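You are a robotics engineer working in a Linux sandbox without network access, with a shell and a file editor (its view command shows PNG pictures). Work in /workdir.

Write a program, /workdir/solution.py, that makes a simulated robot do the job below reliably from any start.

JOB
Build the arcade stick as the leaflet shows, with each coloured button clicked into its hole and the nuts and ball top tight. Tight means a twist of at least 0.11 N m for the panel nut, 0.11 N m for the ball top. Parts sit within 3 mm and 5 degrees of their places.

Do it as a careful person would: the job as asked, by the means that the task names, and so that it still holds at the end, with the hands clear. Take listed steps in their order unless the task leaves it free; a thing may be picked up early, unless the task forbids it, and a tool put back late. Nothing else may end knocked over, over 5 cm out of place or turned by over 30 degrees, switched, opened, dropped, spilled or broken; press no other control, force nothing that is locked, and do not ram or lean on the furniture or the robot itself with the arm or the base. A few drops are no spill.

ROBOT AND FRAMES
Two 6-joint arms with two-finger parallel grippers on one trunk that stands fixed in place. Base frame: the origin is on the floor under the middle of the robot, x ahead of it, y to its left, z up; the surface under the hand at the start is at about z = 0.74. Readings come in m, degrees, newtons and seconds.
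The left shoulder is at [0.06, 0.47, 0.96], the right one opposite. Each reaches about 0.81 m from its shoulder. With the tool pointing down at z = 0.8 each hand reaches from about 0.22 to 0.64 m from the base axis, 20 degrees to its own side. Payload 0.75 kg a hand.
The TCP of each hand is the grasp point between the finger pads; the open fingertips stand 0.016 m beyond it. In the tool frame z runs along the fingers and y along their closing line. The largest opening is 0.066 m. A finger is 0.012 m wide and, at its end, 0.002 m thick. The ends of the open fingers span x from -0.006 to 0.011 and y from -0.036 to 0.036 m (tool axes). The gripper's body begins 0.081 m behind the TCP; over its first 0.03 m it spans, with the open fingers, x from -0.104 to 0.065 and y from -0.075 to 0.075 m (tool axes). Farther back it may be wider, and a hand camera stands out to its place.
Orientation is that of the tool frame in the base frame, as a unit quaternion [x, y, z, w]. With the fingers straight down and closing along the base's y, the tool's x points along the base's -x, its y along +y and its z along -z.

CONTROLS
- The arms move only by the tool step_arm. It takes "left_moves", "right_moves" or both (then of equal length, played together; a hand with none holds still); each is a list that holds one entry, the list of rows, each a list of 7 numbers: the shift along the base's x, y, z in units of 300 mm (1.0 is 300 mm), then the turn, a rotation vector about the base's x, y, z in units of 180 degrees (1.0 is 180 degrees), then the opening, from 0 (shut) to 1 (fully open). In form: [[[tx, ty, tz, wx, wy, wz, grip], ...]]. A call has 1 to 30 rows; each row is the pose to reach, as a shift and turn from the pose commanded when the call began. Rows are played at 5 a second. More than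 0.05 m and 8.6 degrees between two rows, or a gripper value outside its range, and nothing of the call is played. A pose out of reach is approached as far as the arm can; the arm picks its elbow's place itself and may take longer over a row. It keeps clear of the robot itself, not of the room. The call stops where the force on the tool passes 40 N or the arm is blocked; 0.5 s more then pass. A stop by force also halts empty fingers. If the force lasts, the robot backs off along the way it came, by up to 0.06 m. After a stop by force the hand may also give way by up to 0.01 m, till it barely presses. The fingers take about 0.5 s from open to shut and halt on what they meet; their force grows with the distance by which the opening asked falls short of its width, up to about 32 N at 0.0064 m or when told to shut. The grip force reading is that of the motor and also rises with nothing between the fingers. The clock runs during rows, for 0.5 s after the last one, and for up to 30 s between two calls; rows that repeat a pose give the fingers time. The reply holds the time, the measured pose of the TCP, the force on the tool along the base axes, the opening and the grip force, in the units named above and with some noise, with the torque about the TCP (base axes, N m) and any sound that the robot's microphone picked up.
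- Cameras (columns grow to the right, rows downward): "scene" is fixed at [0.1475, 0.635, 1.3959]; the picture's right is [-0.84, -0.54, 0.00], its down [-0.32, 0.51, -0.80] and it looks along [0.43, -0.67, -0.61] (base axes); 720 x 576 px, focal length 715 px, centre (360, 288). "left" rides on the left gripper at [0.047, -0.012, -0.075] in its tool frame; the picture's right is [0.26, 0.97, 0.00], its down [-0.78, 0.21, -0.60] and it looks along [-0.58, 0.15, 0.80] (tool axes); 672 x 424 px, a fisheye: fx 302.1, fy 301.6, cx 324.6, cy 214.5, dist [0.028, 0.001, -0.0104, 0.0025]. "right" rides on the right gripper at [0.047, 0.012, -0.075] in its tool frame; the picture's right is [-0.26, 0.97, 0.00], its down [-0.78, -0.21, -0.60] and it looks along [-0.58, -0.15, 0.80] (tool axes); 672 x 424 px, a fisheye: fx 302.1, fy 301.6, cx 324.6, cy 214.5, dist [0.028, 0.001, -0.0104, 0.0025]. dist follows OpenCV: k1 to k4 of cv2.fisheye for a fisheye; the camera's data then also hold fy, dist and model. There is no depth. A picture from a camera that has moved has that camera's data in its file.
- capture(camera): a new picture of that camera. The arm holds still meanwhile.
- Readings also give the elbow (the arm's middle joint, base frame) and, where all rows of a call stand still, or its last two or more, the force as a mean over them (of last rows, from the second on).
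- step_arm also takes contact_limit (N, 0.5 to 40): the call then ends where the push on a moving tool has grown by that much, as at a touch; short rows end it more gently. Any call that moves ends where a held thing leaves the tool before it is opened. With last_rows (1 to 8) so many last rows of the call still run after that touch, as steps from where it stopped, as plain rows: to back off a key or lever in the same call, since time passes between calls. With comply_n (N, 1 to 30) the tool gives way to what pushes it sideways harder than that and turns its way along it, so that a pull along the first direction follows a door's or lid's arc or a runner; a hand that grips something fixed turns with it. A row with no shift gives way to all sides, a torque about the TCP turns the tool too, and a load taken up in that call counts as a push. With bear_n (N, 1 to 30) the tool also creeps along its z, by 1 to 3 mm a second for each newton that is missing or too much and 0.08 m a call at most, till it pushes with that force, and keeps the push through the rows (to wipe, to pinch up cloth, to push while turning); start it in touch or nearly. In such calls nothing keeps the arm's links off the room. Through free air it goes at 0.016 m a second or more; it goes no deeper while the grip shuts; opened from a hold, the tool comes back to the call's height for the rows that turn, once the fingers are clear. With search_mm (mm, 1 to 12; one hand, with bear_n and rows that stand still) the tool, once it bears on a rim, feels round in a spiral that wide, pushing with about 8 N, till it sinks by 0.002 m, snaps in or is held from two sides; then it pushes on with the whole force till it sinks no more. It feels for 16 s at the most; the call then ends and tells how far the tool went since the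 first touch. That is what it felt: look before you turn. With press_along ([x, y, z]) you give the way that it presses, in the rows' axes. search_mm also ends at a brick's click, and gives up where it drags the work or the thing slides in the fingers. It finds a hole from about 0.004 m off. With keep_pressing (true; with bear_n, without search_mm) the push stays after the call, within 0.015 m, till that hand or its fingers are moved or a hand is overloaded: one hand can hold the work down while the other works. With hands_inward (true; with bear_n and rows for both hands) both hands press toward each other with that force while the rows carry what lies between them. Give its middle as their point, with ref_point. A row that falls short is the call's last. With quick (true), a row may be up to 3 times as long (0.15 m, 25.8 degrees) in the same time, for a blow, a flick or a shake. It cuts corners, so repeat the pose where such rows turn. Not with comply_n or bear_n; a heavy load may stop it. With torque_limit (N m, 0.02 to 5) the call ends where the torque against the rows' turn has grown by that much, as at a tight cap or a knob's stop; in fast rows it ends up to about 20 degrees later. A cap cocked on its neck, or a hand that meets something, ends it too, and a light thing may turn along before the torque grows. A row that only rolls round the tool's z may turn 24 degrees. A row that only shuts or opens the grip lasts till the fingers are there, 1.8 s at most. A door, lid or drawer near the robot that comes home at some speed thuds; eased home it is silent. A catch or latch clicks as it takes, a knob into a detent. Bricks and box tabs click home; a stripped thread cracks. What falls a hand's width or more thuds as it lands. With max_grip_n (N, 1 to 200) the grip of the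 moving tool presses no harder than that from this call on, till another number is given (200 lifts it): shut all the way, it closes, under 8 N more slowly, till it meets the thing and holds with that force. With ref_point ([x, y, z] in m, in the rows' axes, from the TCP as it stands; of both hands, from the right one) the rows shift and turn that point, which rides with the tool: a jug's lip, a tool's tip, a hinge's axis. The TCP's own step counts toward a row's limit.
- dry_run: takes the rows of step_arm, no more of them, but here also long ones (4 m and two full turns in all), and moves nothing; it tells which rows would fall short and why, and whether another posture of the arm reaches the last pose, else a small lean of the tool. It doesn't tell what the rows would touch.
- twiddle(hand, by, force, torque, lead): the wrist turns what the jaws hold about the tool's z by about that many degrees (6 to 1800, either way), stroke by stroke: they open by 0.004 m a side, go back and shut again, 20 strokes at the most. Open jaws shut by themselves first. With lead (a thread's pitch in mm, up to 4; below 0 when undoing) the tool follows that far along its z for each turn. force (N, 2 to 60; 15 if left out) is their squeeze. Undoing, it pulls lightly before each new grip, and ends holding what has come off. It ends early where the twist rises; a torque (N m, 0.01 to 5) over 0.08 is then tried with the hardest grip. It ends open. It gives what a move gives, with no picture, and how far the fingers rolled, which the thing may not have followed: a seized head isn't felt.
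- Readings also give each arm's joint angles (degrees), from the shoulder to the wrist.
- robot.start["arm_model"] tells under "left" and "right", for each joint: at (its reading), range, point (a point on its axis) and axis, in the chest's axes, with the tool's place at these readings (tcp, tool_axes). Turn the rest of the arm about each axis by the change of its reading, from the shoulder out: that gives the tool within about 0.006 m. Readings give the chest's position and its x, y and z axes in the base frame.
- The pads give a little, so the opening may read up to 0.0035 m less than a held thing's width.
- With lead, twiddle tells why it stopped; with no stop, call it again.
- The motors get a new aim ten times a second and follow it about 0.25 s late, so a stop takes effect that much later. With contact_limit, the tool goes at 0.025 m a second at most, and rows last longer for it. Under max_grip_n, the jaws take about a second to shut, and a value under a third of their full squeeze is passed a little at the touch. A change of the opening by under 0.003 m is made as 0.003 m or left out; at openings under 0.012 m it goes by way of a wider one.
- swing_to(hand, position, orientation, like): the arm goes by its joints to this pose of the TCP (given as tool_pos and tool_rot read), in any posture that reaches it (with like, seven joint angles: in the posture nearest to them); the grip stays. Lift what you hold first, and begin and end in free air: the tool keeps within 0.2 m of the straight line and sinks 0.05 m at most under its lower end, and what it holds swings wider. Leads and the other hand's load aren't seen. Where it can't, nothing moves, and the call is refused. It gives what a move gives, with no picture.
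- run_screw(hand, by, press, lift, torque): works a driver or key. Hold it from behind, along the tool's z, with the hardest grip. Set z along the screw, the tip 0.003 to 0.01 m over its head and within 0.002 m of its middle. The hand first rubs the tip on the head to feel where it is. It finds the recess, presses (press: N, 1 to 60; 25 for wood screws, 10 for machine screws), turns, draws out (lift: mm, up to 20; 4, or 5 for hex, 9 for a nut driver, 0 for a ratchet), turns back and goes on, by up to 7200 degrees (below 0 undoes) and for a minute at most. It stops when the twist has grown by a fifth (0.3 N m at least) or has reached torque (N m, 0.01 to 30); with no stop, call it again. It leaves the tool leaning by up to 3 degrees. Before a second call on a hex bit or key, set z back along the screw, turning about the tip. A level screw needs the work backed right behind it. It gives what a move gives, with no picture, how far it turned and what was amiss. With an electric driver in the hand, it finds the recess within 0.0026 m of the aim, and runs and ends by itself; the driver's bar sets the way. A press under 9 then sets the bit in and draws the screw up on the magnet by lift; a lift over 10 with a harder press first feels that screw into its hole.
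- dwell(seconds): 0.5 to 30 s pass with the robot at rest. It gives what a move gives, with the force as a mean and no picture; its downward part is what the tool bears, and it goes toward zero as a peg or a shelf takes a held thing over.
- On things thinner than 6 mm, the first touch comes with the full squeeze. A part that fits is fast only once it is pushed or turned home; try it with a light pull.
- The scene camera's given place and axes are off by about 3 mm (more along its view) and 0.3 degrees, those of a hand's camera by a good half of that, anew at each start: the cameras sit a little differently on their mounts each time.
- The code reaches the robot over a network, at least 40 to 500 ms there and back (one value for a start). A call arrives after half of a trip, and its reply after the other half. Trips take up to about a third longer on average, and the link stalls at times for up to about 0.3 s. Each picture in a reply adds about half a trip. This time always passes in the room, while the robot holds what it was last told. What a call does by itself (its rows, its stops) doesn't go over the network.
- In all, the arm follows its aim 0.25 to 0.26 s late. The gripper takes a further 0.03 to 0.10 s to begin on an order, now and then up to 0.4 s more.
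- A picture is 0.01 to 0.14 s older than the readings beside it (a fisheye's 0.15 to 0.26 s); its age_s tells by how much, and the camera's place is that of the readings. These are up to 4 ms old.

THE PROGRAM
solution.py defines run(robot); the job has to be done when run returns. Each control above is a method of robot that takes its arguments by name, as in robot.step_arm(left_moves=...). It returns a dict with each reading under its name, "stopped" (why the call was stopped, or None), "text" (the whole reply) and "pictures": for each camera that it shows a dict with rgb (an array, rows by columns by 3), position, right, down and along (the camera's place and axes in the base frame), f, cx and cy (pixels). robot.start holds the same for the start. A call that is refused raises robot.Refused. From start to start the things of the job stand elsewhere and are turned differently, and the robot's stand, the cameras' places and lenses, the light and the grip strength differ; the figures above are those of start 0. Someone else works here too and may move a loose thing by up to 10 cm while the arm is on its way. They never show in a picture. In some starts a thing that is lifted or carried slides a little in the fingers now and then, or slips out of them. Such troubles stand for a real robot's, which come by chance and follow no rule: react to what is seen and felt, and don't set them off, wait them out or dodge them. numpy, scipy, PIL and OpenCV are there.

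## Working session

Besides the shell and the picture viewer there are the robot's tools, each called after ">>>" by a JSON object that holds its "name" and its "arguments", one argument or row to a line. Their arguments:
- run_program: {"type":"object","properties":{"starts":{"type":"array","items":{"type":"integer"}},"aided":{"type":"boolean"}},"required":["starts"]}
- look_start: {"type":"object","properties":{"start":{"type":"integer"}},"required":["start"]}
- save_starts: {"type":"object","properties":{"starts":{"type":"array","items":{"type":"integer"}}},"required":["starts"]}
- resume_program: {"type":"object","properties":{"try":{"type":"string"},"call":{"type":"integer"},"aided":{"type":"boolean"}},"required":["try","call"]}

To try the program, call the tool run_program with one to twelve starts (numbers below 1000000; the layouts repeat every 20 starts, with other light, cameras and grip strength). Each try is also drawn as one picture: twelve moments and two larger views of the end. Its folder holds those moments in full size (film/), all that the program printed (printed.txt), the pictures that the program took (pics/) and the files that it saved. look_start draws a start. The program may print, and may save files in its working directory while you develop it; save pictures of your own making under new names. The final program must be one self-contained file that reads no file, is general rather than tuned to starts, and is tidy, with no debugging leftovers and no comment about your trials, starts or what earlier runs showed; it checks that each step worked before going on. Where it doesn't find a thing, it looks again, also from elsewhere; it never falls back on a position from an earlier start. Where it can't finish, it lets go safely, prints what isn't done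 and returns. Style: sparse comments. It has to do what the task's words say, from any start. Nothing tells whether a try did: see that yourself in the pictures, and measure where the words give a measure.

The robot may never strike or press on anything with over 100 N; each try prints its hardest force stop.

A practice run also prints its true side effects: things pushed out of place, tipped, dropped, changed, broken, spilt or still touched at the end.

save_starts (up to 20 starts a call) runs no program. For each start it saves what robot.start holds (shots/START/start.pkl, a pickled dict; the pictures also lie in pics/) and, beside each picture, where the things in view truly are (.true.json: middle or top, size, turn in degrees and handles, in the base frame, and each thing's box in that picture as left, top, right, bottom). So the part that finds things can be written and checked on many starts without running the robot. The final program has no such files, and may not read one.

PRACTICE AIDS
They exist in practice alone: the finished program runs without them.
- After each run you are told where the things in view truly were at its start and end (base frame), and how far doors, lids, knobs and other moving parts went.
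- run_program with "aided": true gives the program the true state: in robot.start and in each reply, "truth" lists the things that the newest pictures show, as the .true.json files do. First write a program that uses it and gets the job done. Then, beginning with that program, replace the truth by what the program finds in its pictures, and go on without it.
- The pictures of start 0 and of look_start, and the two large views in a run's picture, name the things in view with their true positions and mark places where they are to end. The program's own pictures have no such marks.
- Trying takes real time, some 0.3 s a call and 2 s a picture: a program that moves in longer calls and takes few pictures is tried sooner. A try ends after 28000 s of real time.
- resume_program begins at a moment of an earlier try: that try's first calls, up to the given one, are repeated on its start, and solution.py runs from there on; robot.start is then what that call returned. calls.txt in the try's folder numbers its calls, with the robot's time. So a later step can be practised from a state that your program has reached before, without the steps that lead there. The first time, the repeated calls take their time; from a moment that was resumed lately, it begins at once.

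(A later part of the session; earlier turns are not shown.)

View /workdir/v/a.png

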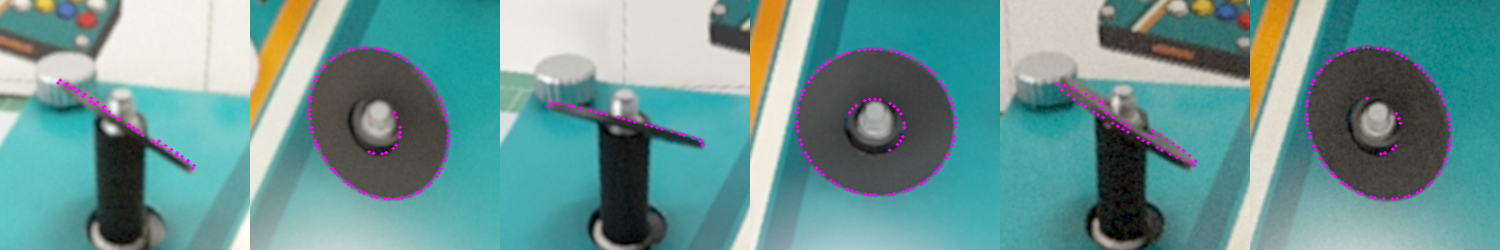

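```bash
cd /workdir/dev; ls; wc -l src/*.py; cat mk.sh; cat common.py; cat s3.py
```

```text
D15.pkl
D6.pkl
ba.py
ba2.pkl
ba2.py
cam.py
cams.npy
common.py
common_v2.py
dry.py
e1.py
e10.py
e11.py
e2.py
e3.py
e4.py
e5.py
e6.py
e7.py
e8.py
e9.py
ed.py
explib.py
f.sh
found_0.pkl
found_1.pkl
found_10.pkl
found_2.pkl
found_3.pkl
found_4.pkl
found_5.pkl
found_6.pkl
found_7.pkl
found_8.pkl
found_9.pkl
g.pkl
g2.pkl
g3_1.0.pkl
g3_2.0.pkl
g4.pkl
harness.py
jt.py
kin.py
lags.pkl
lib.py
mk.sh
mont.py
o.png
o1.txt
o2.txt
o4.txt
p1.py
p2.py
p3.py
pf2.py
pfit.py
plt.py
poses15.pkl
poses6.pkl
poses6b.pkl
r1.py
r2.py
r3.py
r3a.py
r4.py
r4a.py
r5.py
r6.py
r7.py
r8.py
rl.py
s1.py
s2.py
s3.py
s4.py
show.py
src
src_v0
src_v1
src_v10
src_v11
src_v2
src_v3
src_v4
src_v5
src_v6
src_v7
src_v8
src_v9
sv.py
t.py
t1.py
t10.py
t100.py
t101.py
t102.py
t103.py
t104.py
t105.py
t106.py
t107.py
t108.py
t109.py
t11.py
t110.py
t111.py
t112.py
t12.py
t13.py
t14.py
t15.py
t16.py
t17.py
t18.py
t19.py
t2.py
t20.py
t21.py
t22.py
t23.py
t24.py
t25.py
t26.py
t27.py
t28.py
t29.py
t3.py
t30.py
t31.py
t32.py
t33.py
t34.py
t35.py
t36.py
t37.py
t38.py
t39.py
t4.py
t40.py
t41.py
t42.py
t43.py
t44.py
t45.py
t46.py
t47.py
t48.py
t49.py
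t5.py
t50.py
t51.py
t52.py
t53.py
t54.py
t55.py
t56.py
t57.py
t58.py
t59.py
t6.py
t60.py
t61.py
t62.py
t63.py
t64.py
t65.py
t66.py
t67.py
t7.py
t70.py
t71.py
t72.py
t73.py
t74.py
t75.py
t76.py
t77.py
t78.py
t79.py
t8.py
t80.py
t81.py
t82.py
t83.py
t84.py
t85.py
t86.py
t9.py
t90.py
t91.py
t92.py
t93.py
t94.py
t95.py
t96.py
t97.py
t98.py
t99.py
trk.py
truth.py
x1.py
x2.py
x3.py
zoom.py
   494 src/a_geom.py
   327 src/b_arm.py
   156 src/c_kit.py
   160 src/d_plan.py
   156 src/e_find.py
   260 src/f_cell.py
   523 src/g_job.py
    15 src/h_run.py
  2091 total
#!/bin/bash
cd /workdir/dev; cat src/[a-x]_*.py > lib.py; cat lib.py harness.py "$@" > /workdir/solution.py; printf "def note(*a): pass\ndef mmdeg(d): return d\n" >> lib.py
if [ -n "$CK" ]; then python3 -c "
import base64,zlib,sys,pickle
b=open('/workdir/runs/$CK','rb').read(); print('resume at call',pickle.loads(b)[0],file=sys.stderr); print('CK =',base64.b64encode(zlib.compress(b)))" >> /workdir/solution.py; fi
python3 -m py_compile /workdir/solution.py

CELL = []
def K(p): return apply(inv(CELL[0].bench.pose), p) * 1e3
def tell(p): return f'{p.name} {K(p.middle).round(1)} t{p.tilt / DEG:.0f} s{getattr(p, "share", 0):.2f}'
def state(c):
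    arms = [{k: v for k, v in vars(a).items() if k not in ('robot', 'held', 'reply', 'grip')} for a in c.arms]
    parts = [{k: v for k, v in vars(p).items() if k != 'shape'} for p in c.parts]
    slots = [(c.parts.index(s.part) if s.part else None, s.done, s.tries) for s in c.slots]
    return len(Spy.calls), c.bench.pose, c.case.pose, arms, parts, slots, {k: v for k, v in vars(c).items() if k in ('lost_at', 'scene', 'barred')}
def restore(robot):
    import base64, zlib
    n, kit, case, arms, parts, slots, lost = _pickle.loads(zlib.decompress(base64.b64decode(CK)))
    Spy.calls += [0] * n; c = object.__new__(Job); c.robot = robot; CELL.append(c); c.barred = []; vars(c).update(lost); c.steps = steps()
    c.body = Thing('body', body_shape(), frame((0, 0, .96))); c.case, c.bench, c.room, c.tray = (Thing(k, s, kit) for k, s in (('case', case_shape()), ('bench', bench_shape()), ('room', room_shape()), ('tray', tray_shape()))); c.case.pose = case
    c.parts = []
    for p in parts: t = Thing(p['kind'], SHAPES[p['kind']], None); vars(t).update(p); c.parts.append(t)
    for s, (k, s.done, s.tries) in zip(c.slots, slots): s.part = None if k is None else c.parts[k]
    c.arms = c.left, c.right = object.__new__(Arm), object.__new__(Arm); r = robot.dwell(seconds=0.5)
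    for a, s in zip(c.arms, arms): vars(a).update(s); a.robot = robot; a.held = a.grip = None; a.read(r)
    return c
T0 = _time.time()
def note(*a):
    try: note_(*a)
    except Exception as e: say('HARNESS', a[0], repr(e))
class Stop(BaseException): pass
TROUBLES = []
def note_(tag, *a):
    if tag == 'TROUBLE': TROUBLES.append(a)
    if tag == 'SLOT' and len(TROUBLES) > 7: raise Stop()
    if tag == 'look':
        arm, v, f = a
        say('look', arm.name, K(arm.at), *(('innov', mmdeg(-f.d), 'n %d sh %.2f' % (f.count, f.share), 'sd', np.sqrt(np.diag(f.cov))[:3] * 1e3) if f else ()), '' if v.sure else 'BAD')
        w = copy.copy(v)
        if v.sure: w.pose = inv(moved(np.eye(4), f.d, f.pivot)) @ v.pose
        c = CELL[0]
        keep('look', view=w, hand=arm.name, q=arm.q, sure=v.sure, kit=c.bench.pose, case=c.case.pose, parts=[(p.kind, p.pose, p.colour, p.fitted) for p in c.parts])
    elif tag == 'scene': say('scene', *((mmdeg(a[1].d), a[1].share) if a[1] else ())); keep('scene', view=a[0], case=CELL[0].case.pose)
    elif tag == 'refit':
        p, vs, f = a
        say('  refit', p.kind, *((mmdeg(f.d), 'n %d sh %.2f' % (f.count, f.share), 'sd', mmdeg(np.sqrt(np.diag(f.cov))), '->', K(moved(p.pose, f.d, f.pivot)[:3, 3])) if f else ('none',)))
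        if f: keep('refit', kind=p.kind, before=p.pose, pose=moved(p.pose, f.d, f.pivot))
    elif tag == 'at pick': say('  at pick err', mmdeg(gap(a[0].pose, a[1])), a[2])
    elif tag == 'shut': say('  shut width %.1f of %.1f' % (a[0].width * 1e3, a[1].width * 1e3), a[0].reply[a[0].name + '_grasp_force'])
    elif tag == 'sink': say('sink', K(a[0] / 1e3), *a[1:])
    elif tag == 'blob': say('blob', K(a[0]).round(), a[1], ' '.join(f"{p.kind[:3]}:{p.share:.2f}/{p.merit:.0f}/t{p.tilt / DEG:.0f}" for p in a[2] if p))
    elif tag in ('found', 'gone'): say(tag, tell(a[0]))
    elif tag == 'shaft': say(tag, a[0])
    elif tag == 'plan': say('PLAN', tell(a[0]), a[2].name, 'cost %.2f lean %.0f' % (a[1], angle(a[3].pose[:3, 2], -EZ) / DEG))
    elif tag == 'stage': say('STAGE', tell(a[0]), a[1].name, 'lean %.0f' % (angle(a[2].pose[:3, 2], -EZ) / DEG), '->', tell(a[0].put(a[3])))
    elif tag == 'SLOT':
        say('SLOT', a[1].name, a[1].nominal[:2, 3] * 1e3, 'clock', a[0].robot.clock, 'real %.0f cpu %.0f mem %.0f' % (_time.time() - T0, _time.process_time(), __import__('resource').getrusage(0).ru_maxrss / 1e3))
        say('truth', [(x['name'][:9], x['centre'], x['yaw'], x['tilt']) for x in a[0].robot.truth or () if x['name'] == 'top panel' or x['centre'][2] > .79])
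        _pickle.dump(state(a[0]), open(f'ck_{len(Spy.calls)}.pkl', 'wb'))
    else: say(tag, *a)

def run(robot):
    try: run_(robot)
    except Stop: say('STOPPED'); print('stopped')
    except Exception:
        import traceback; say('CRASH', traceback.format_exc()); print('crash')

def run_(robot):
    robot = Spy(robot)
    if 'CK' in globals(): c = restore(robot)
    else:
        c = Job(robot); CELL.append(c); keep('truth', truth=robot.truth)
        c.prepare(); c.search()
    c.build(); c.park(c.arms)
    say('END', [s.name for st in c.steps for s in st if not s.done], 'clock', robot.clock, 'real %.0f cpu %.0f' % (_time.time() - T0, _time.process_time()))
```

```bash
cd /workdir/dev; cat src/g_job.py
```

```text
SQUEEZE = {'joystick': 32, 'board': 25, 'panel': 32, 'nut': 28, 'button': 25, 'sleeve': 12, 'washer': 18, 'ball': 15}
CENTRE = [(0, 0, 0)]
# In mm: the heights above home at which a part is let go and at which it is lined up, its play, and the points that count.
SEATS = {'joystick': (0, 18.5, 0.45, [(x, y, 0) for x in (-22, 22) for y in (-22, 22)]), 'board': (0, 11, 0.7, [(0, 38, 0), (0, -38, 0)]),
         'panel': (0, 18, 0.8, [(y, x, 0) for x, y in STUDS]), 'nut': (5.7, 12.5, 0.45, CENTRE), 'button': (6.5, 20, 0.5, [(0, 0, 7)]),
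         'sleeve': (18, 47, 0.5, CENTRE), 'washer': (20, 46, 0.5, CENTRE), 'ball': (5.5, 12, 0.4, CENTRE)}
HOME, AWKWARD, TWIST = 2.4 * MM, 1.7, 0.14
SCREWED = ('nut', 'ball')
FASTENED = SCREWED + ('button',)
SPINS = {'joystick': (0, 180), 'board': (0,), 'panel': (0,)}


class Slot:
    """A part's place in the finished stick."""

    def __init__(self, name, at, yaw=0):
        self.name, self.kind = name, name.split()[-1]
        self.nominal = frame(np.array(at) * MM, rot(EZ * yaw * DEG))
        self.part, self.done, self.tries = None, False, 0


def steps():
    """The leaflet's steps; within a step the order is free."""
    return [[Slot('joystick', (*POCKET, 758))], [Slot('board', (*np.mean(POSTS, 0), 764))], [Slot('panel', (0, 0, 800), -90)],
            [Slot('nut', (x, y, 803)) for x, y in STUDS],
            [Slot(f'{colour} button', (v, -u, 780)) for (u, v), colour in zip(HOLES, COLOURS)],
            [Slot('sleeve', (*POCKET, 802))], [Slot('washer', (*POCKET, 803))], [Slot('ball', (*POCKET, 838.8))]]


class Job(Cell):
    def __init__(self, robot):
        super().__init__(robot)
        self.steps = steps()

    def goal(self, slot):
        return self.case.pose @ slot.nominal

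    @property
    def slots(self):
        return sum(self.steps, [])

    def loose(self, slot):
        """The parts that would do for the slot and have no place yet."""
        return [p for p in self.parts if p.name == slot.name and all(p is not s.part for s in self.slots)]

    def forget(self, part):
        super().forget(part)
        for slot in self.slots:
            slot.part = None if slot.part is part else slot.part

    def check_grasp(self, arm, free=True, pushed=False):
        """Measures how the part sits in the fingers, and returns the view. A bigger slip has to explain it clearly better."""
        part, view, best = arm.held, self.look(arm, free, pushed), None
        R, pivot = np.kron(np.eye(2), arm.pose[:3, :3]), part.middle if part.kind == 'ball' else apply(arm.pose, PAD)
        if arm.width < 3 * MM:
            raise Trouble(f'the {part.name} left the fingers')
        for slip in (((1.5, 0.5, 1.5), (1, 2.5, 1.5)), ((4, 0.5, 4), (2, 10, 2)), ((2, 1, 2), 9)):
            fit = align([view], [part], R @ spread(*slip) @ R.T, self.obstacles(part), pivot)
            if fit and (not best or fit.merit > 1.15 * best.merit + 2):
                best = fit
        note('refit', part, [view], best)
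        if not best or best.share < 0.27:
            raise Trouble(f'the {part.name} is not in the fingers as expected')
        part.pose = moved(part.pose, best.d, best.pivot)
        arm.grasp = inv(arm.pose) @ part.pose
        return view

    def comes_along(self, arm):
        """Pulls lightly on the held part; tells whether the hand rises and the part is seen to rise with it."""
        start, before = arm.pose, arm.held.at[2]
        for height in (5, 8, 11, 14):
            arm.move(shifted(start, height * MM * EZ), 0.02, free=False)
            note('pull', (arm.at - start[:3, 3]) * 1e3, arm.force)
            if arm.at[2] - start[2, 3] > 5.5 * MM:
                self.check_grasp(arm, False)
                return arm.held.at[2] - before > 4 * MM
            if height > 5 and arm.force[2] < -6:
                break
        arm.move(start, 0.02, free=False)
        return False

    def review(self, part):
        """Finds a part afresh from close by."""
        views, known = self.inspect(part.middle, 0.14 + 0.6 * part.size), self.obstacles(part)
        fits = polish(part, views, known, spread(3, 3)), recognise([part.kind], part.middle, views, known, True)
        self.forget(part)
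        self.accept(max(filter(None, fits), key=lambda p: p.merit, default=None), 0.42, True)

    def pick(self, part, arm, grip):
        """Takes the part, unless it first has to be looked at again; tells whether it did."""
        tilted = part.tilt > 0.5 * DEG
        if tilted and not part.checked:
            return self.review(part)
        T = part.pose @ grip.pose
        hover = max(apply(part.pose, part.shape.skin)[:, 2].max() - apply(T, PAD)[2], 0) + 0.022
        self.travel(arm, shifted(T, hover * EZ), grip.open)
        view, cov = self.look(arm), spread((3, 3, 0.6), 2 if tilted else (0.3, 0.3, 2))
        hidden = len(seen_edges(view, [part], self.obstacles(part))[0]) < 25
        if not (self.refit(part, [view], cov, 0.33 if part.checked else 0.47) or hidden and part.checked):
            arm.shunned += [arm.inverse(T)] * part.checked
            return self.review(part)
        T = part.pose @ grip.pose
        arm.settle(shifted(T, (hover - 0.012) * EZ), MM, [PAD], 3)
        short = arm.sink(T[2, 3], step=6 * MM)
        note('at pick', arm, T, short)
        arm.held, arm.grip, arm.grasp = part, grip, inv(arm.pose) @ part.pose
        if short < 4 * MM:
            with contextlib.suppress(Trouble):
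                arm.jaws(0, SQUEEZE[part.kind], 6)
            note('shut', arm, grip)
        if short >= 4 * MM or arm.adrift or not -5.5 * MM < arm.width - grip.width < 3 * MM:
            arm.shunned.append(arm.inverse(T))
            self.release(arm)
            self.review(part)
            raise Trouble(f'the fingers missed the {part.name}')
        if self.case.distance(part.at[None])[0] < 0.04 and part.at[2] > 0.772 and part.size < 0.05 and not self.comes_along(arm):
            self.release(arm)
            raise Trouble(f'the {part.name} sits fast')
        arm.move(arm.within_reach(shifted(arm.pose, 0.025 * EZ)), 0.04)
        self.check_grasp(arm)
        return True

    def release(self, arm):
        arm.held = None
        arm.jaws(max(arm.width + 6 * MM, arm.grip.loose), rows=4)
        arm.move(arm.within_reach(shifted(arm.pose, 0.035 * EZ)), 0.05, free=False)

    def spun(self, arm, goal):
        """The goal, turned about its axis as suits the hand that holds the part."""
        goals = [goal @ frame(R=rot(EZ * spin * DEG)) for spin in SPINS.get(arm.held.kind, range(0, 360, 5))]
        for lift in (0, 2 * MM, 4 * MM):
            k = easiest(arm, [shifted(g @ inv(arm.grasp), lift * EZ) for g in goals], arm.grip.loose, self.obstacles(arm.held))[1]
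            if k is not None:
                return goals[k]
        raise Trouble(f'the {arm.held.name} cannot be set down the way it is held')

    def spots(self, part, turns, *avoid):
        """Poses, with these turns, in which the part would rest on a free piece of the mat."""
        others, floor = [t for t in (*self.obstacles(part), *avoid) if t is not self.bench], [self.bench]
        places = [self.place(x, y, 757) for x in (-170, -145, -120) for y in range(-300, 61, 20)]
        room = [min(t.distance(np.array([p]))[0] for t in others) - 0.5 * part.size for p in places]
        worth = [min(r, 0.035) - 0.03 * norm(p - self.place(-130, -20, 757)) for p, r in zip(places, room)]
        chosen = []
        for k in np.argsort(worth)[::-1]:
            if room[k] > 5 * MM and len(chosen) < 3 and all(norm(places[k] - p) > 0.07 for p in chosen):
                chosen.append(places[k])
        if part.kind in ('panel', 'washer'):
            yield frame(self.place(*NESTS[part.kind]), self.bench.pose[:3, :3])
        for place, R in itertools.product(chosen, turns):
            yield resting(part.put(frame(place - R @ sum(part.shape.bounds) / 2, R)), floor).pose

    def set_down(self, arm, pose):
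        part, pose = arm.held, self.spun(arm, pose)
        self.travel(arm, shifted(pose @ inv(arm.grasp), 0.02 * EZ))
        self.check_grasp(arm)
        arm.settle(shifted(pose @ inv(arm.grasp), 5 * MM * EZ), 2 * MM, [PAD], 2)
        arm.sink((pose @ inv(arm.grasp))[2, 3] - MM, 2 * MM, 2 * MM)
        self.release(arm)
        upright = part.tilt < 15 * DEG
        part.pose = pose
        if not (upright and self.refit(part, [self.look(arm)], spread((3, 3, 0.3), (0.3, 0.3, 3)), 0.4)):
            self.review(part)

    def restage(self, part, goal, limit=np.inf):
        """Moves the part to where it is easier to take: upright if that can be done, else onto its side. False if neither can."""
        things = self.obstacles(part)
        spins = range(0, 360, 30) if part.kind in SPINS else (0,)
        upright = [rot(EZ * a * DEG) @ goal[:3, :3] for a in spins]
        tip = rot(unit(np.cross(EZ, part.axis) + 1e-6 * EX) * (np.clip(part.tilt, 85 * DEG, 100 * DEG) - part.tilt))
        lying = [rot(EZ * a * DEG) @ tip @ part.pose[:3, :3] for a in range(0, 360, 45) if part.tilt > 45 * DEG]
        for turns in (upright, lying):
            options = []
            for pose in self.spots(part, turns):
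                first = plan(self.arms, part, pose, things)
                after = goal if turns is upright else next(self.spots(part, upright))
                second = first and plan(self.arms, part.put(pose), after, things, turns is upright and part.kind in SCREWED)
                if first and (max(first[0], second[0]) < limit if second else turns is upright and part.tilt > 20 * DEG):
                    options.append((first[0] + (second[0] if second else 10), first, pose))
            if options:
                _, (_, arm, grip), pose = min(options, key=lambda o: o[0])
                note('stage', part, arm, grip, pose)
                if self.pick(part, arm, grip):
                    self.set_down(arm, pose)
                return True
        return False

    def make_room(self, part):
        """Sets aside a small part that stands close to this one; False if there is none to move."""
        others = [p for p in self.parts if p.kind in SMALL and p is not part and all(p is not s.part for s in self.slots)]
        for other in sorted(others, key=lambda p: part.distance(p.middle[None])[0]):
            for pose in self.spots(other, [np.eye(3)], part) if part.distance(other.middle[None])[0] < 0.042 else ():
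                choice = part.distance(pose[None, :3, 3])[0] > 0.05 and plan(self.arms, other, pose, self.obstacles(other))
                if choice:
                    note('stage', other, *choice[1:], pose)
                    if self.pick(other, *choice[1:]):
                        self.set_down(choice[1], pose)
                    return True
        return False

    def draw_case(self, arm, near):
        """Slides the case so near to the shoulder, as far as the nests leave room: wide parts are held safely only with little lean."""
        way = self.bench.pose[:3, :3] @ (-0.79, 0.61, 0)
        shift = way * min(0.053 - (self.case.at - self.bench.at) @ way, norm((arm.shoulder - self.case.at)[:2]) - near)
        if shift @ way < 0.012:
            return
        there = self.case.put(shifted(self.case.pose, shift))
        for _ in range(5):
            if not self.make_room(there):
                break
        if any(there.distance(apply(p.pose, p.shape.skin)).min() < 3 * MM for p in self.parts if not p.fitted):
            return
        holds = [Grip((-76, -50 * arm.side, 789), tool_turn(arm.side * np.pi / 2, lean * DEG, roll), 3.8, opening=18)
                 for lean in range(0, 46, 5) for roll in (0, np.pi)]
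        k = easiest(arm, [self.case.pose @ hold.pose for hold in holds], holds[0].open, self.obstacles())[1]
        if k is None:
            return
        T, arm.grip = self.case.pose @ holds[k].pose, holds[k]
        self.travel(arm, shifted(T, 0.035 * EZ), arm.grip.open)
        self.look(arm)
        arm.settle(shifted(T, 0.02 * EZ), MM, [PAD], 3)
        if arm.sink(T[2, 3], step=7 * MM) < 4 * MM:
            arm.jaws(0, 25, 6)
            start = arm.at
            arm.move(shifted(arm.pose, shift), 0.02, free=False, rest=False)
            for _ in range(3):
                short = (start + shift - arm.at) * (1, 1, 0)
                arm.send([arm.nudged(np.r_[short * s, 0, 0, 0]) for s in (0.25, 0.5, 0.7, 0.7)])
            note('drawn', shift * 1e3, (arm.at - start) * 1e3, arm.force)
            self.shift_stick(np.r_[arm.at - start, 0, 0, 0], start)
            arm.move(arm.pose, free=False)
        self.release(arm)
        self.overview()

    def rehearse(self, arm, T):
        """The panel will hide the case, so the empty hand first learns its errors there; and what it will cover must still sit right."""
        self.travel(arm, T, 0.045)
        view = self.look(arm)
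        for slot in self.slots[:2] * (self.slots[2].tries > 1):
            if not (self.sits(slot, [view], HOME) or self.examine(slot, HOME)):
                slot.done = False
                self.forget(slot.part)
                raise Trouble(f'the {slot.name} has come out of its place')

    def choose(self, parts, goal):
        """The first upright part that is easy to bring to the goal, else the easiest, as (cost, arm, grip, part); or None."""
        choices = []
        for part in parts:
            choice = part.tilt < 20 * DEG and plan(self.arms, part, goal, self.obstacles(part), part.kind in SCREWED)
            choices += [(*choice, part)] if choice else []
            if choice and choice[0] < AWKWARD:
                break
        return min(choices, key=lambda c: c[0], default=None)

    def fetch(self, slot, goal):
        """Takes a part for the slot, in a grip that suits its goal; returns the arm."""
        for _ in range(9):
            if self.lacks(slot.name):
                self.search(slot.name, self.lost_at)
            loose = sorted(self.loose(slot), key=lambda p: (p.tilt > 20 * DEG, norm(p.at - goal[:3, 3])))
            loose = [p for p in loose if norm(p.at - goal[:3, 3]) < 0.03] or loose
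            if not loose:
                raise Trouble(f'no {slot.name} is in sight')
            cost, arm, grip, part = self.choose(loose, goal) or [None] * 4
            if part:
                note('plan', part, cost, arm, grip)
                if part.kind in FASTENED and cost > AWKWARD and self.restage(part, goal, cost - 0.6):
                    continue
                if part.kind == 'panel' and norm(part.at - goal[:3, 3]) > 0.15:
                    self.rehearse(arm, shifted(goal @ grip.pose, 0.02 * EZ))
                if self.pick(part, arm, grip):
                    return arm
            elif not any(self.restage(p, goal) for p in loose) and not any(self.make_room(p) for p in loose):
                self.barred += [loose[0].middle] * (slot.tries % 3 == 0)
                self.review(loose[0])
                break
        raise Trouble(f'the {slot.name} cannot be brought to its place')

    def seat(self, arm, slot):
        """Lowers the held part into its close fit, a little aside each time that it catches; returns its goal as it is turned."""
        part = arm.held
        lift, hover, within, points = (np.array(x) * MM for x in SEATS[part.kind])
        for last in (part.kind == 'panel', True):
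            goal = shifted(self.spun(arm, shifted(self.goal(slot), lift * EZ)), -lift * EZ)
            if part.kind in SCREWED:
                goal = self.turnable(arm, goal, lift)[0]
            self.travel(arm, shifted(goal @ inv(arm.grasp), (0.066 if part.kind == 'panel' else hover + 0.012) * EZ))
            if self.check_grasp(arm).sure or last:
                break
            self.overview()
        if part.kind == 'panel':
            arm.settle(shifted(goal @ inv(arm.grasp), 0.06 * EZ), 2 * MM, apply(arm.grasp, points))
            arm.sink(arm.at[2] - 0.036, 8 * MM, 0.012)
        in_case = inv(self.case.pose) @ goal
        # A held button looks a little nearer to the camera than it is.
        parallax = 0.5 * MM * np.cross(EZ, arm.pose[:3, 1]) * (part.kind == 'button')
        for k in range(9):
            aside = 0.4 * MM * np.sqrt(max(k - 1, 0)) * level(2.4 * k) + parallax
            for again in range(3):
                arm.settle(shifted(goal @ inv(arm.grasp), aside + hover * EZ), within, apply(arm.grasp, points), 8)
                if not again:
                    self.check_grasp(arm, pushed=part.kind in FASTENED)
                    goal = self.case.pose @ in_case
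                off = norm((apply(part.pose, points) - apply(goal, points) - aside)[:, :2], axis=1).max()
                note('seat', k, 'off %.2f' % (off * 1e3), mmdeg(gap(part.pose, goal)))
                if off < 1.4 * within:
                    break
            z = arm.at[2] - part.at[2] + goal[2, 3] + lift
            if off > 3 * MM:
                continue
            if part.kind in SCREWED:
                arm.sink(z - 2 * MM, 2 * MM, 2.5 * MM)
                if self.start_thread(arm, goal):
                    return goal
            elif arm.sink(z - MM, step=3 * MM) < min(0.4 * (hover - lift), 8 * MM):
                return goal
            note('blocked', mmdeg(gap(part.pose, goal)))
        raise Trouble(f'the {part.name} does not go into its place')

    def turnable(self, arm, goal, lift):
        """The poses, 5 degrees apart, through which the held part can be turned clockwise around its goal."""
        def free(k):
            T = shifted(goal @ frame(R=rot(EZ * k * 5 * DEG)) @ inv(arm.grasp), lift * EZ)
            return strain(arm, T) < np.inf and arm.room(T) > 3 * DEG and clearance(arm, [T], arm.grip.loose, self.obstacles(arm.held)) > 0
        before, after = (len(list(itertools.takewhile(free, ks))) for ks in (range(1, 7), range(-1, -16, -1)))
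        return [goal @ frame(R=rot(EZ * k * 5 * DEG)) for k in range(before, -after - 1, -1)]

    def start_thread(self, arm, goal):
        """Turns the part, which rests on its thread, a first bit; tells whether it then bears a light pull."""
        lift = arm.held.at[2] - goal[2, 3]
        note('rests', mmdeg(gap(arm.held.pose, goal)))
        poses = [shifted(g, lift * EZ) @ inv(arm.grasp) for g in self.turnable(arm, goal, lift)]
        poses = poses[int(np.argmin([norm(gap(T, arm.pose)[3:]) for T in poses])):]
        arm.follow([arm.joints(T) for T in poses], free=False)
        note('turned', len(poses), mmdeg(gap(arm.pose, poses[-1])), arm.force)
        if not self.comes_along(arm):
            return True
        arm.follow(arm.line(shifted(arm.pose, 0.008 * EZ), 0.05) + [arm.joints(shifted(T, 0.012 * EZ)) for T in poses[::-1]])
        return False

    def turn(self, slot, most):
        """Turns the part stroke by stroke till the twist stops the hand, by so many turns at most; tells by how many."""
        part, first = slot.part, self.goal(slot)[:3, 3]
        arm, run = sweep(self.arms, part.put(frame(first)), self.obstacles(part))
        width, last = run[0].open, len(run) - 1
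        note('sweep', arm.name, len(run), angle(run[0].pose[:3, 2], -EZ) / DEG)
        height = np.clip(part.at[2] - first[2], 0, SEATS[part.kind][0] * MM)
        self.travel(arm, shifted(frame(first) @ run[-1].pose, 0.03 * EZ), width)
        self.look(arm)
        arm.move(shifted(frame(first) @ run[-1].pose, (height + 3 * MM) * EZ), 0.04)
        trim, drift, turned = np.zeros(3), np.zeros(3), 0
        for count in itertools.count():
            part.pose = shifted(self.goal(slot), max(0, height - 0.9 * MM * turned) * EZ)
            poses = [frame(part.at) @ grip.pose for grip in run]
            path = [arm.joints(shifted(T, trim + drift * k / last)) for k, T in enumerate(poses)]
            arm.follow(path[::-1][1:], width, rest=False, free=False, wait=True)
            miss = poses[0][:3, 3] - arm.at
            trim = np.clip(trim + miss * (0.8 if count < 2 else 0.4), -8 * MM, 8 * MM)
            if count < 2 and norm(miss) > 2.5 * MM:
                arm.follow(path[1:], rest=False, free=False)
                continue
            arm.follow(path[1:], 0, rest=False, free=False, wait=True, max_grip_n=SQUEEZE[part.kind], torque_limit=TWIST)
            turned += np.argmin([norm(gap(T, arm.pose)[3:]) for T in poses]) / 72
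            off, stalled = arm.at - poses[-1][:3, 3], arm.reply['stopped']
            lost = not stalled and arm.width < 0.7 * run[0].width or norm((part.at - first)[:2]) > 0.015
            note('stroke', '%.2f' % turned, miss * 1e3, mmdeg(gap(arm.pose, poses[-1])), arm.force, '%.2f' % (arm.torque[2] + 0.15 * gap(arm.pose, poses[-1])[5] / DEG), int(bool(stalled)))
            if stalled or lost or turned >= most:
                break
            drift = np.clip(drift - 0.4 * (off + miss) * (1, 1, 0), -4 * MM, 4 * MM)
            if count % 5 == 2 or norm(off[:2]) > 2.5 * MM:
                arm.jaws(width)
                self.look(arm, pushed=True)
        arm.follow([arm.q], width, free=False)
        arm.move(arm.within_reach(shifted(arm.pose, 0.035 * EZ)), 0.05, free=False)
        self.look(arm, pushed=True)
        if lost:
            raise Trouble(f'the {part.name} got away while it was turned')
        return turned

    def screw(self, slot):
        """Turns the part till the twist has stopped the hand twice running, or till the pads must long have been slipping on it."""
        left = np.clip((slot.part.at - self.goal(slot)[:3, 3])[2] / MM, 0, SEATS[slot.kind][0]) + 2.5
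        for again in range(5):
            turned = self.turn(slot, left)
            left -= turned
            if left <= 0 or again and turned < 0.6:
                return
        raise Trouble(f'the {slot.name} turns stiffly')

    def press(self, part):
        """Pushes a button home with shut fingers; tells whether it clicked."""
        poses = [shifted(part.pose, 0.011 * EZ) @ grip.pose for group in grips('button') for grip in group[::3]]
        choices = [(*easiest(arm, poses, 0, self.obstacles(part)), arm) for arm in self.arms]
        _, k, arm = min(choices, key=lambda c: c[0] + 0.5 * (norm(c[2].at - part.at) > 0.15))
        if k is None:
            raise Trouble(f'no hand can press the {part.name}')
        self.travel(arm, shifted(poses[k], 0.012 * EZ), 0)
        arm.settle(shifted(poses[k], 2 * MM * EZ), 1.5 * MM, [PAD], 3)
        arm.heard = ''
        for _ in range(20):
            arm.send([arm.nudged(np.r_[-3 * MM * s * EZ, 0, 0, 0]) for s in (0.5, 1, 1)])
            note('press', (arm.at - poses[k][:3, 3]) * 1e3, arm.force, arm.heard)
            if 'snap' in arm.heard or norm(arm.force) > 25:
                break
        arm.move(shifted(poses[k], 0.015 * EZ), 0.05, free=False)
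        return 'snap' in arm.heard

    def find_shaft(self):
        """Measures where the shaft's tip stands, by the sleeve once that is on, and moves there the slots of what goes on it."""
        joystick, sleeve = self.slots[0], self.slots[-3]
        part, tip = (sleeve.part, 0.042) if sleeve.done else (joystick.part, 0.086)
        views = self.inspect(apply(part.pose, (tip - 0.016) * EZ), 0.14)
        if not self.refit(part, views, spread((1.5, 1.5, 0.5), (0.5, 0.5, 0)), 0.25):
            raise Trouble('the shaft is not seen')
        for slot in self.slots[-3:]:
            slot.nominal[:2, 3] = apply(inv(self.case.pose) @ part.pose, tip * EZ)[:2]
        note('shaft', sleeve.nominal[:2, 3] * 1e3)

    def is_in(self, slot, high):
        """Whether the slot's part is in its place, or at most so high above it."""
        part, off = slot.part, gap(slot.part.pose, self.goal(slot))
        twist = wrap(off[5], np.pi if part.kind == 'joystick' else 2 * np.pi) * (part.kind in SPINS)
        note('sits', mmdeg(off))
        return norm(off[:2]) < 2.5 * MM and off[2] < high and part.tilt < 6 * DEG and abs(twist) < 3 * DEG

    def sits(self, slot, views, high):
        return self.refit(slot.part, views, spread((1.5, 1.5, 3), 1.5)) and self.is_in(slot, high)

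    def examine(self, slot, high):
        return self.sits(slot, self.inspect(slot.part.middle, 0.13 + 0.5 * slot.part.size), high)

    def insert(self, slot):
        """Fetches the slot's part and lets it go in its place."""
        if slot in self.slots[-3:]:
            self.find_shaft()
        if slot.kind in ('board', 'panel'):
            self.draw_case(self.left, 0.69 if slot.kind == 'board' else 0.655)
        lift = SEATS[slot.kind][0] * MM
        arm = self.fetch(slot, shifted(self.goal(slot), lift * EZ))
        goal = self.seat(arm, slot)
        slot.part = arm.held
        self.release(arm)
        slot.part.pose = shifted(goal, lift * EZ * (slot.kind in FASTENED))
        return self.sits(slot, [self.look(arm, pushed=slot.kind in FASTENED)], 0.012 if slot.kind in FASTENED else HOME)

    def recheck(self, slot, high):
        """After a failure, finds what is in the slot now. The slot keeps it if it sits right; else it is loose."""
        goal, slot.part = self.goal(slot), None
        for part in self.loose(slot):
            if norm((part.at - goal[:3, 3])[:2]) < 0.02 and part.at[2] > goal[2, 3] - 0.01:
                self.forget(part)
        if self.lacks(slot.name):
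            part = Thing(slot.kind, SHAPES[slot.kind], goal)
            views = self.inspect(part.middle, 0.13 + 0.5 * part.size)
            fits = [polish(part.put(shifted(goal, h * MM * EZ)), views, self.obstacles(), spread(2, 3)) for h in {0, *SEATS[slot.kind][:2]}]
            if slot.kind == 'washer':
                fits.append(recognise([slot.kind], part.middle + 0.02 * EZ, views, self.obstacles(), True))
            note('blob', part.at, 'slot', fits)
            part = max(filter(None, fits), key=lambda p: p.merit, default=None)
            if part and part.name == slot.name and part.share > 0.42:
                slot.part, part.checked = part, True
                self.parts.append(part)
                slot.part = part if self.is_in(slot, high) else None

    def fill(self, slot):
        """Puts the slot's part in, unless it is there already, and fastens it. One that will not fasten is taken out again."""
        high = {'button': 0.012, 'nut': 0.009, 'ball': 0.009}.get(slot.kind, HOME)
        slot.tries += 1
        if slot.tries > 1:
            self.recheck(slot, high if slot.tries % 4 else HOME)
        if not (slot.part or self.insert(slot) or self.examine(slot, high)):
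            raise Trouble(f'the {slot.name} does not sit right')
        if slot.kind in SCREWED:
            self.screw(slot)
        clicked = slot.kind == 'button' and self.press(slot.part)
        if slot.kind in FASTENED and not clicked and not self.examine(slot, HOME):
            raise Trouble(f'the {slot.name} is not home')
        if slot.kind != 'joystick':
            slot.part.pose = self.goal(slot)
        slot.part.fitted = slot.done = True
        for arm in self.arms:
            arm.creep += {'panel': 1, 'nut': 1, 'button': 0.3}.get(slot.kind, 0)
        if slot.kind == 'nut':
            self.overview()

    def free_hand(self, arm):
        """Sets down what the hand still holds, if need be where it is, and forgets what it has lost."""
        part = arm.held
        turns = [rot(EZ * heading(part.pose[:3, 0]))] * int(part.tilt < 20 * DEG) + [rot(EZ * a * DEG) @ part.pose[:3, :3] for a in (0, 60, -60)]
        for pose in self.spots(part, turns):
            if arm.holding:
                with contextlib.suppress(Trouble):
                    self.set_down(arm, pose)
        if arm.holding:
            with contextlib.suppress(Trouble):
                arm.sink(TABLE, step=8 * MM)
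        if arm.held:
            self.forget(part)
            self.release(arm)

    def recover(self):
        for arm in self.arms:
            with contextlib.suppress(Trouble):
                if arm.held:
                    self.free_hand(arm)
        with contextlib.suppress(Trouble):
            self.overview()

    def next_slot(self):
        """An open slot of the first open step; one that keeps failing waits for the others, and is given up in the end."""
        step = next((step for step in self.steps if not all(slot.done for slot in step)), [])
        return min((slot for slot in step if not slot.done and slot.tries < 8), key=lambda slot: slot.tries // 4, default=None)

    def build(self):
        for slot in iter(self.next_slot, None):
            note('SLOT', self, slot)
            try:
                self.fill(slot)
            except Trouble as trouble:
                note('TROUBLE', trouble)
                print(trouble)
                self.recover()
```

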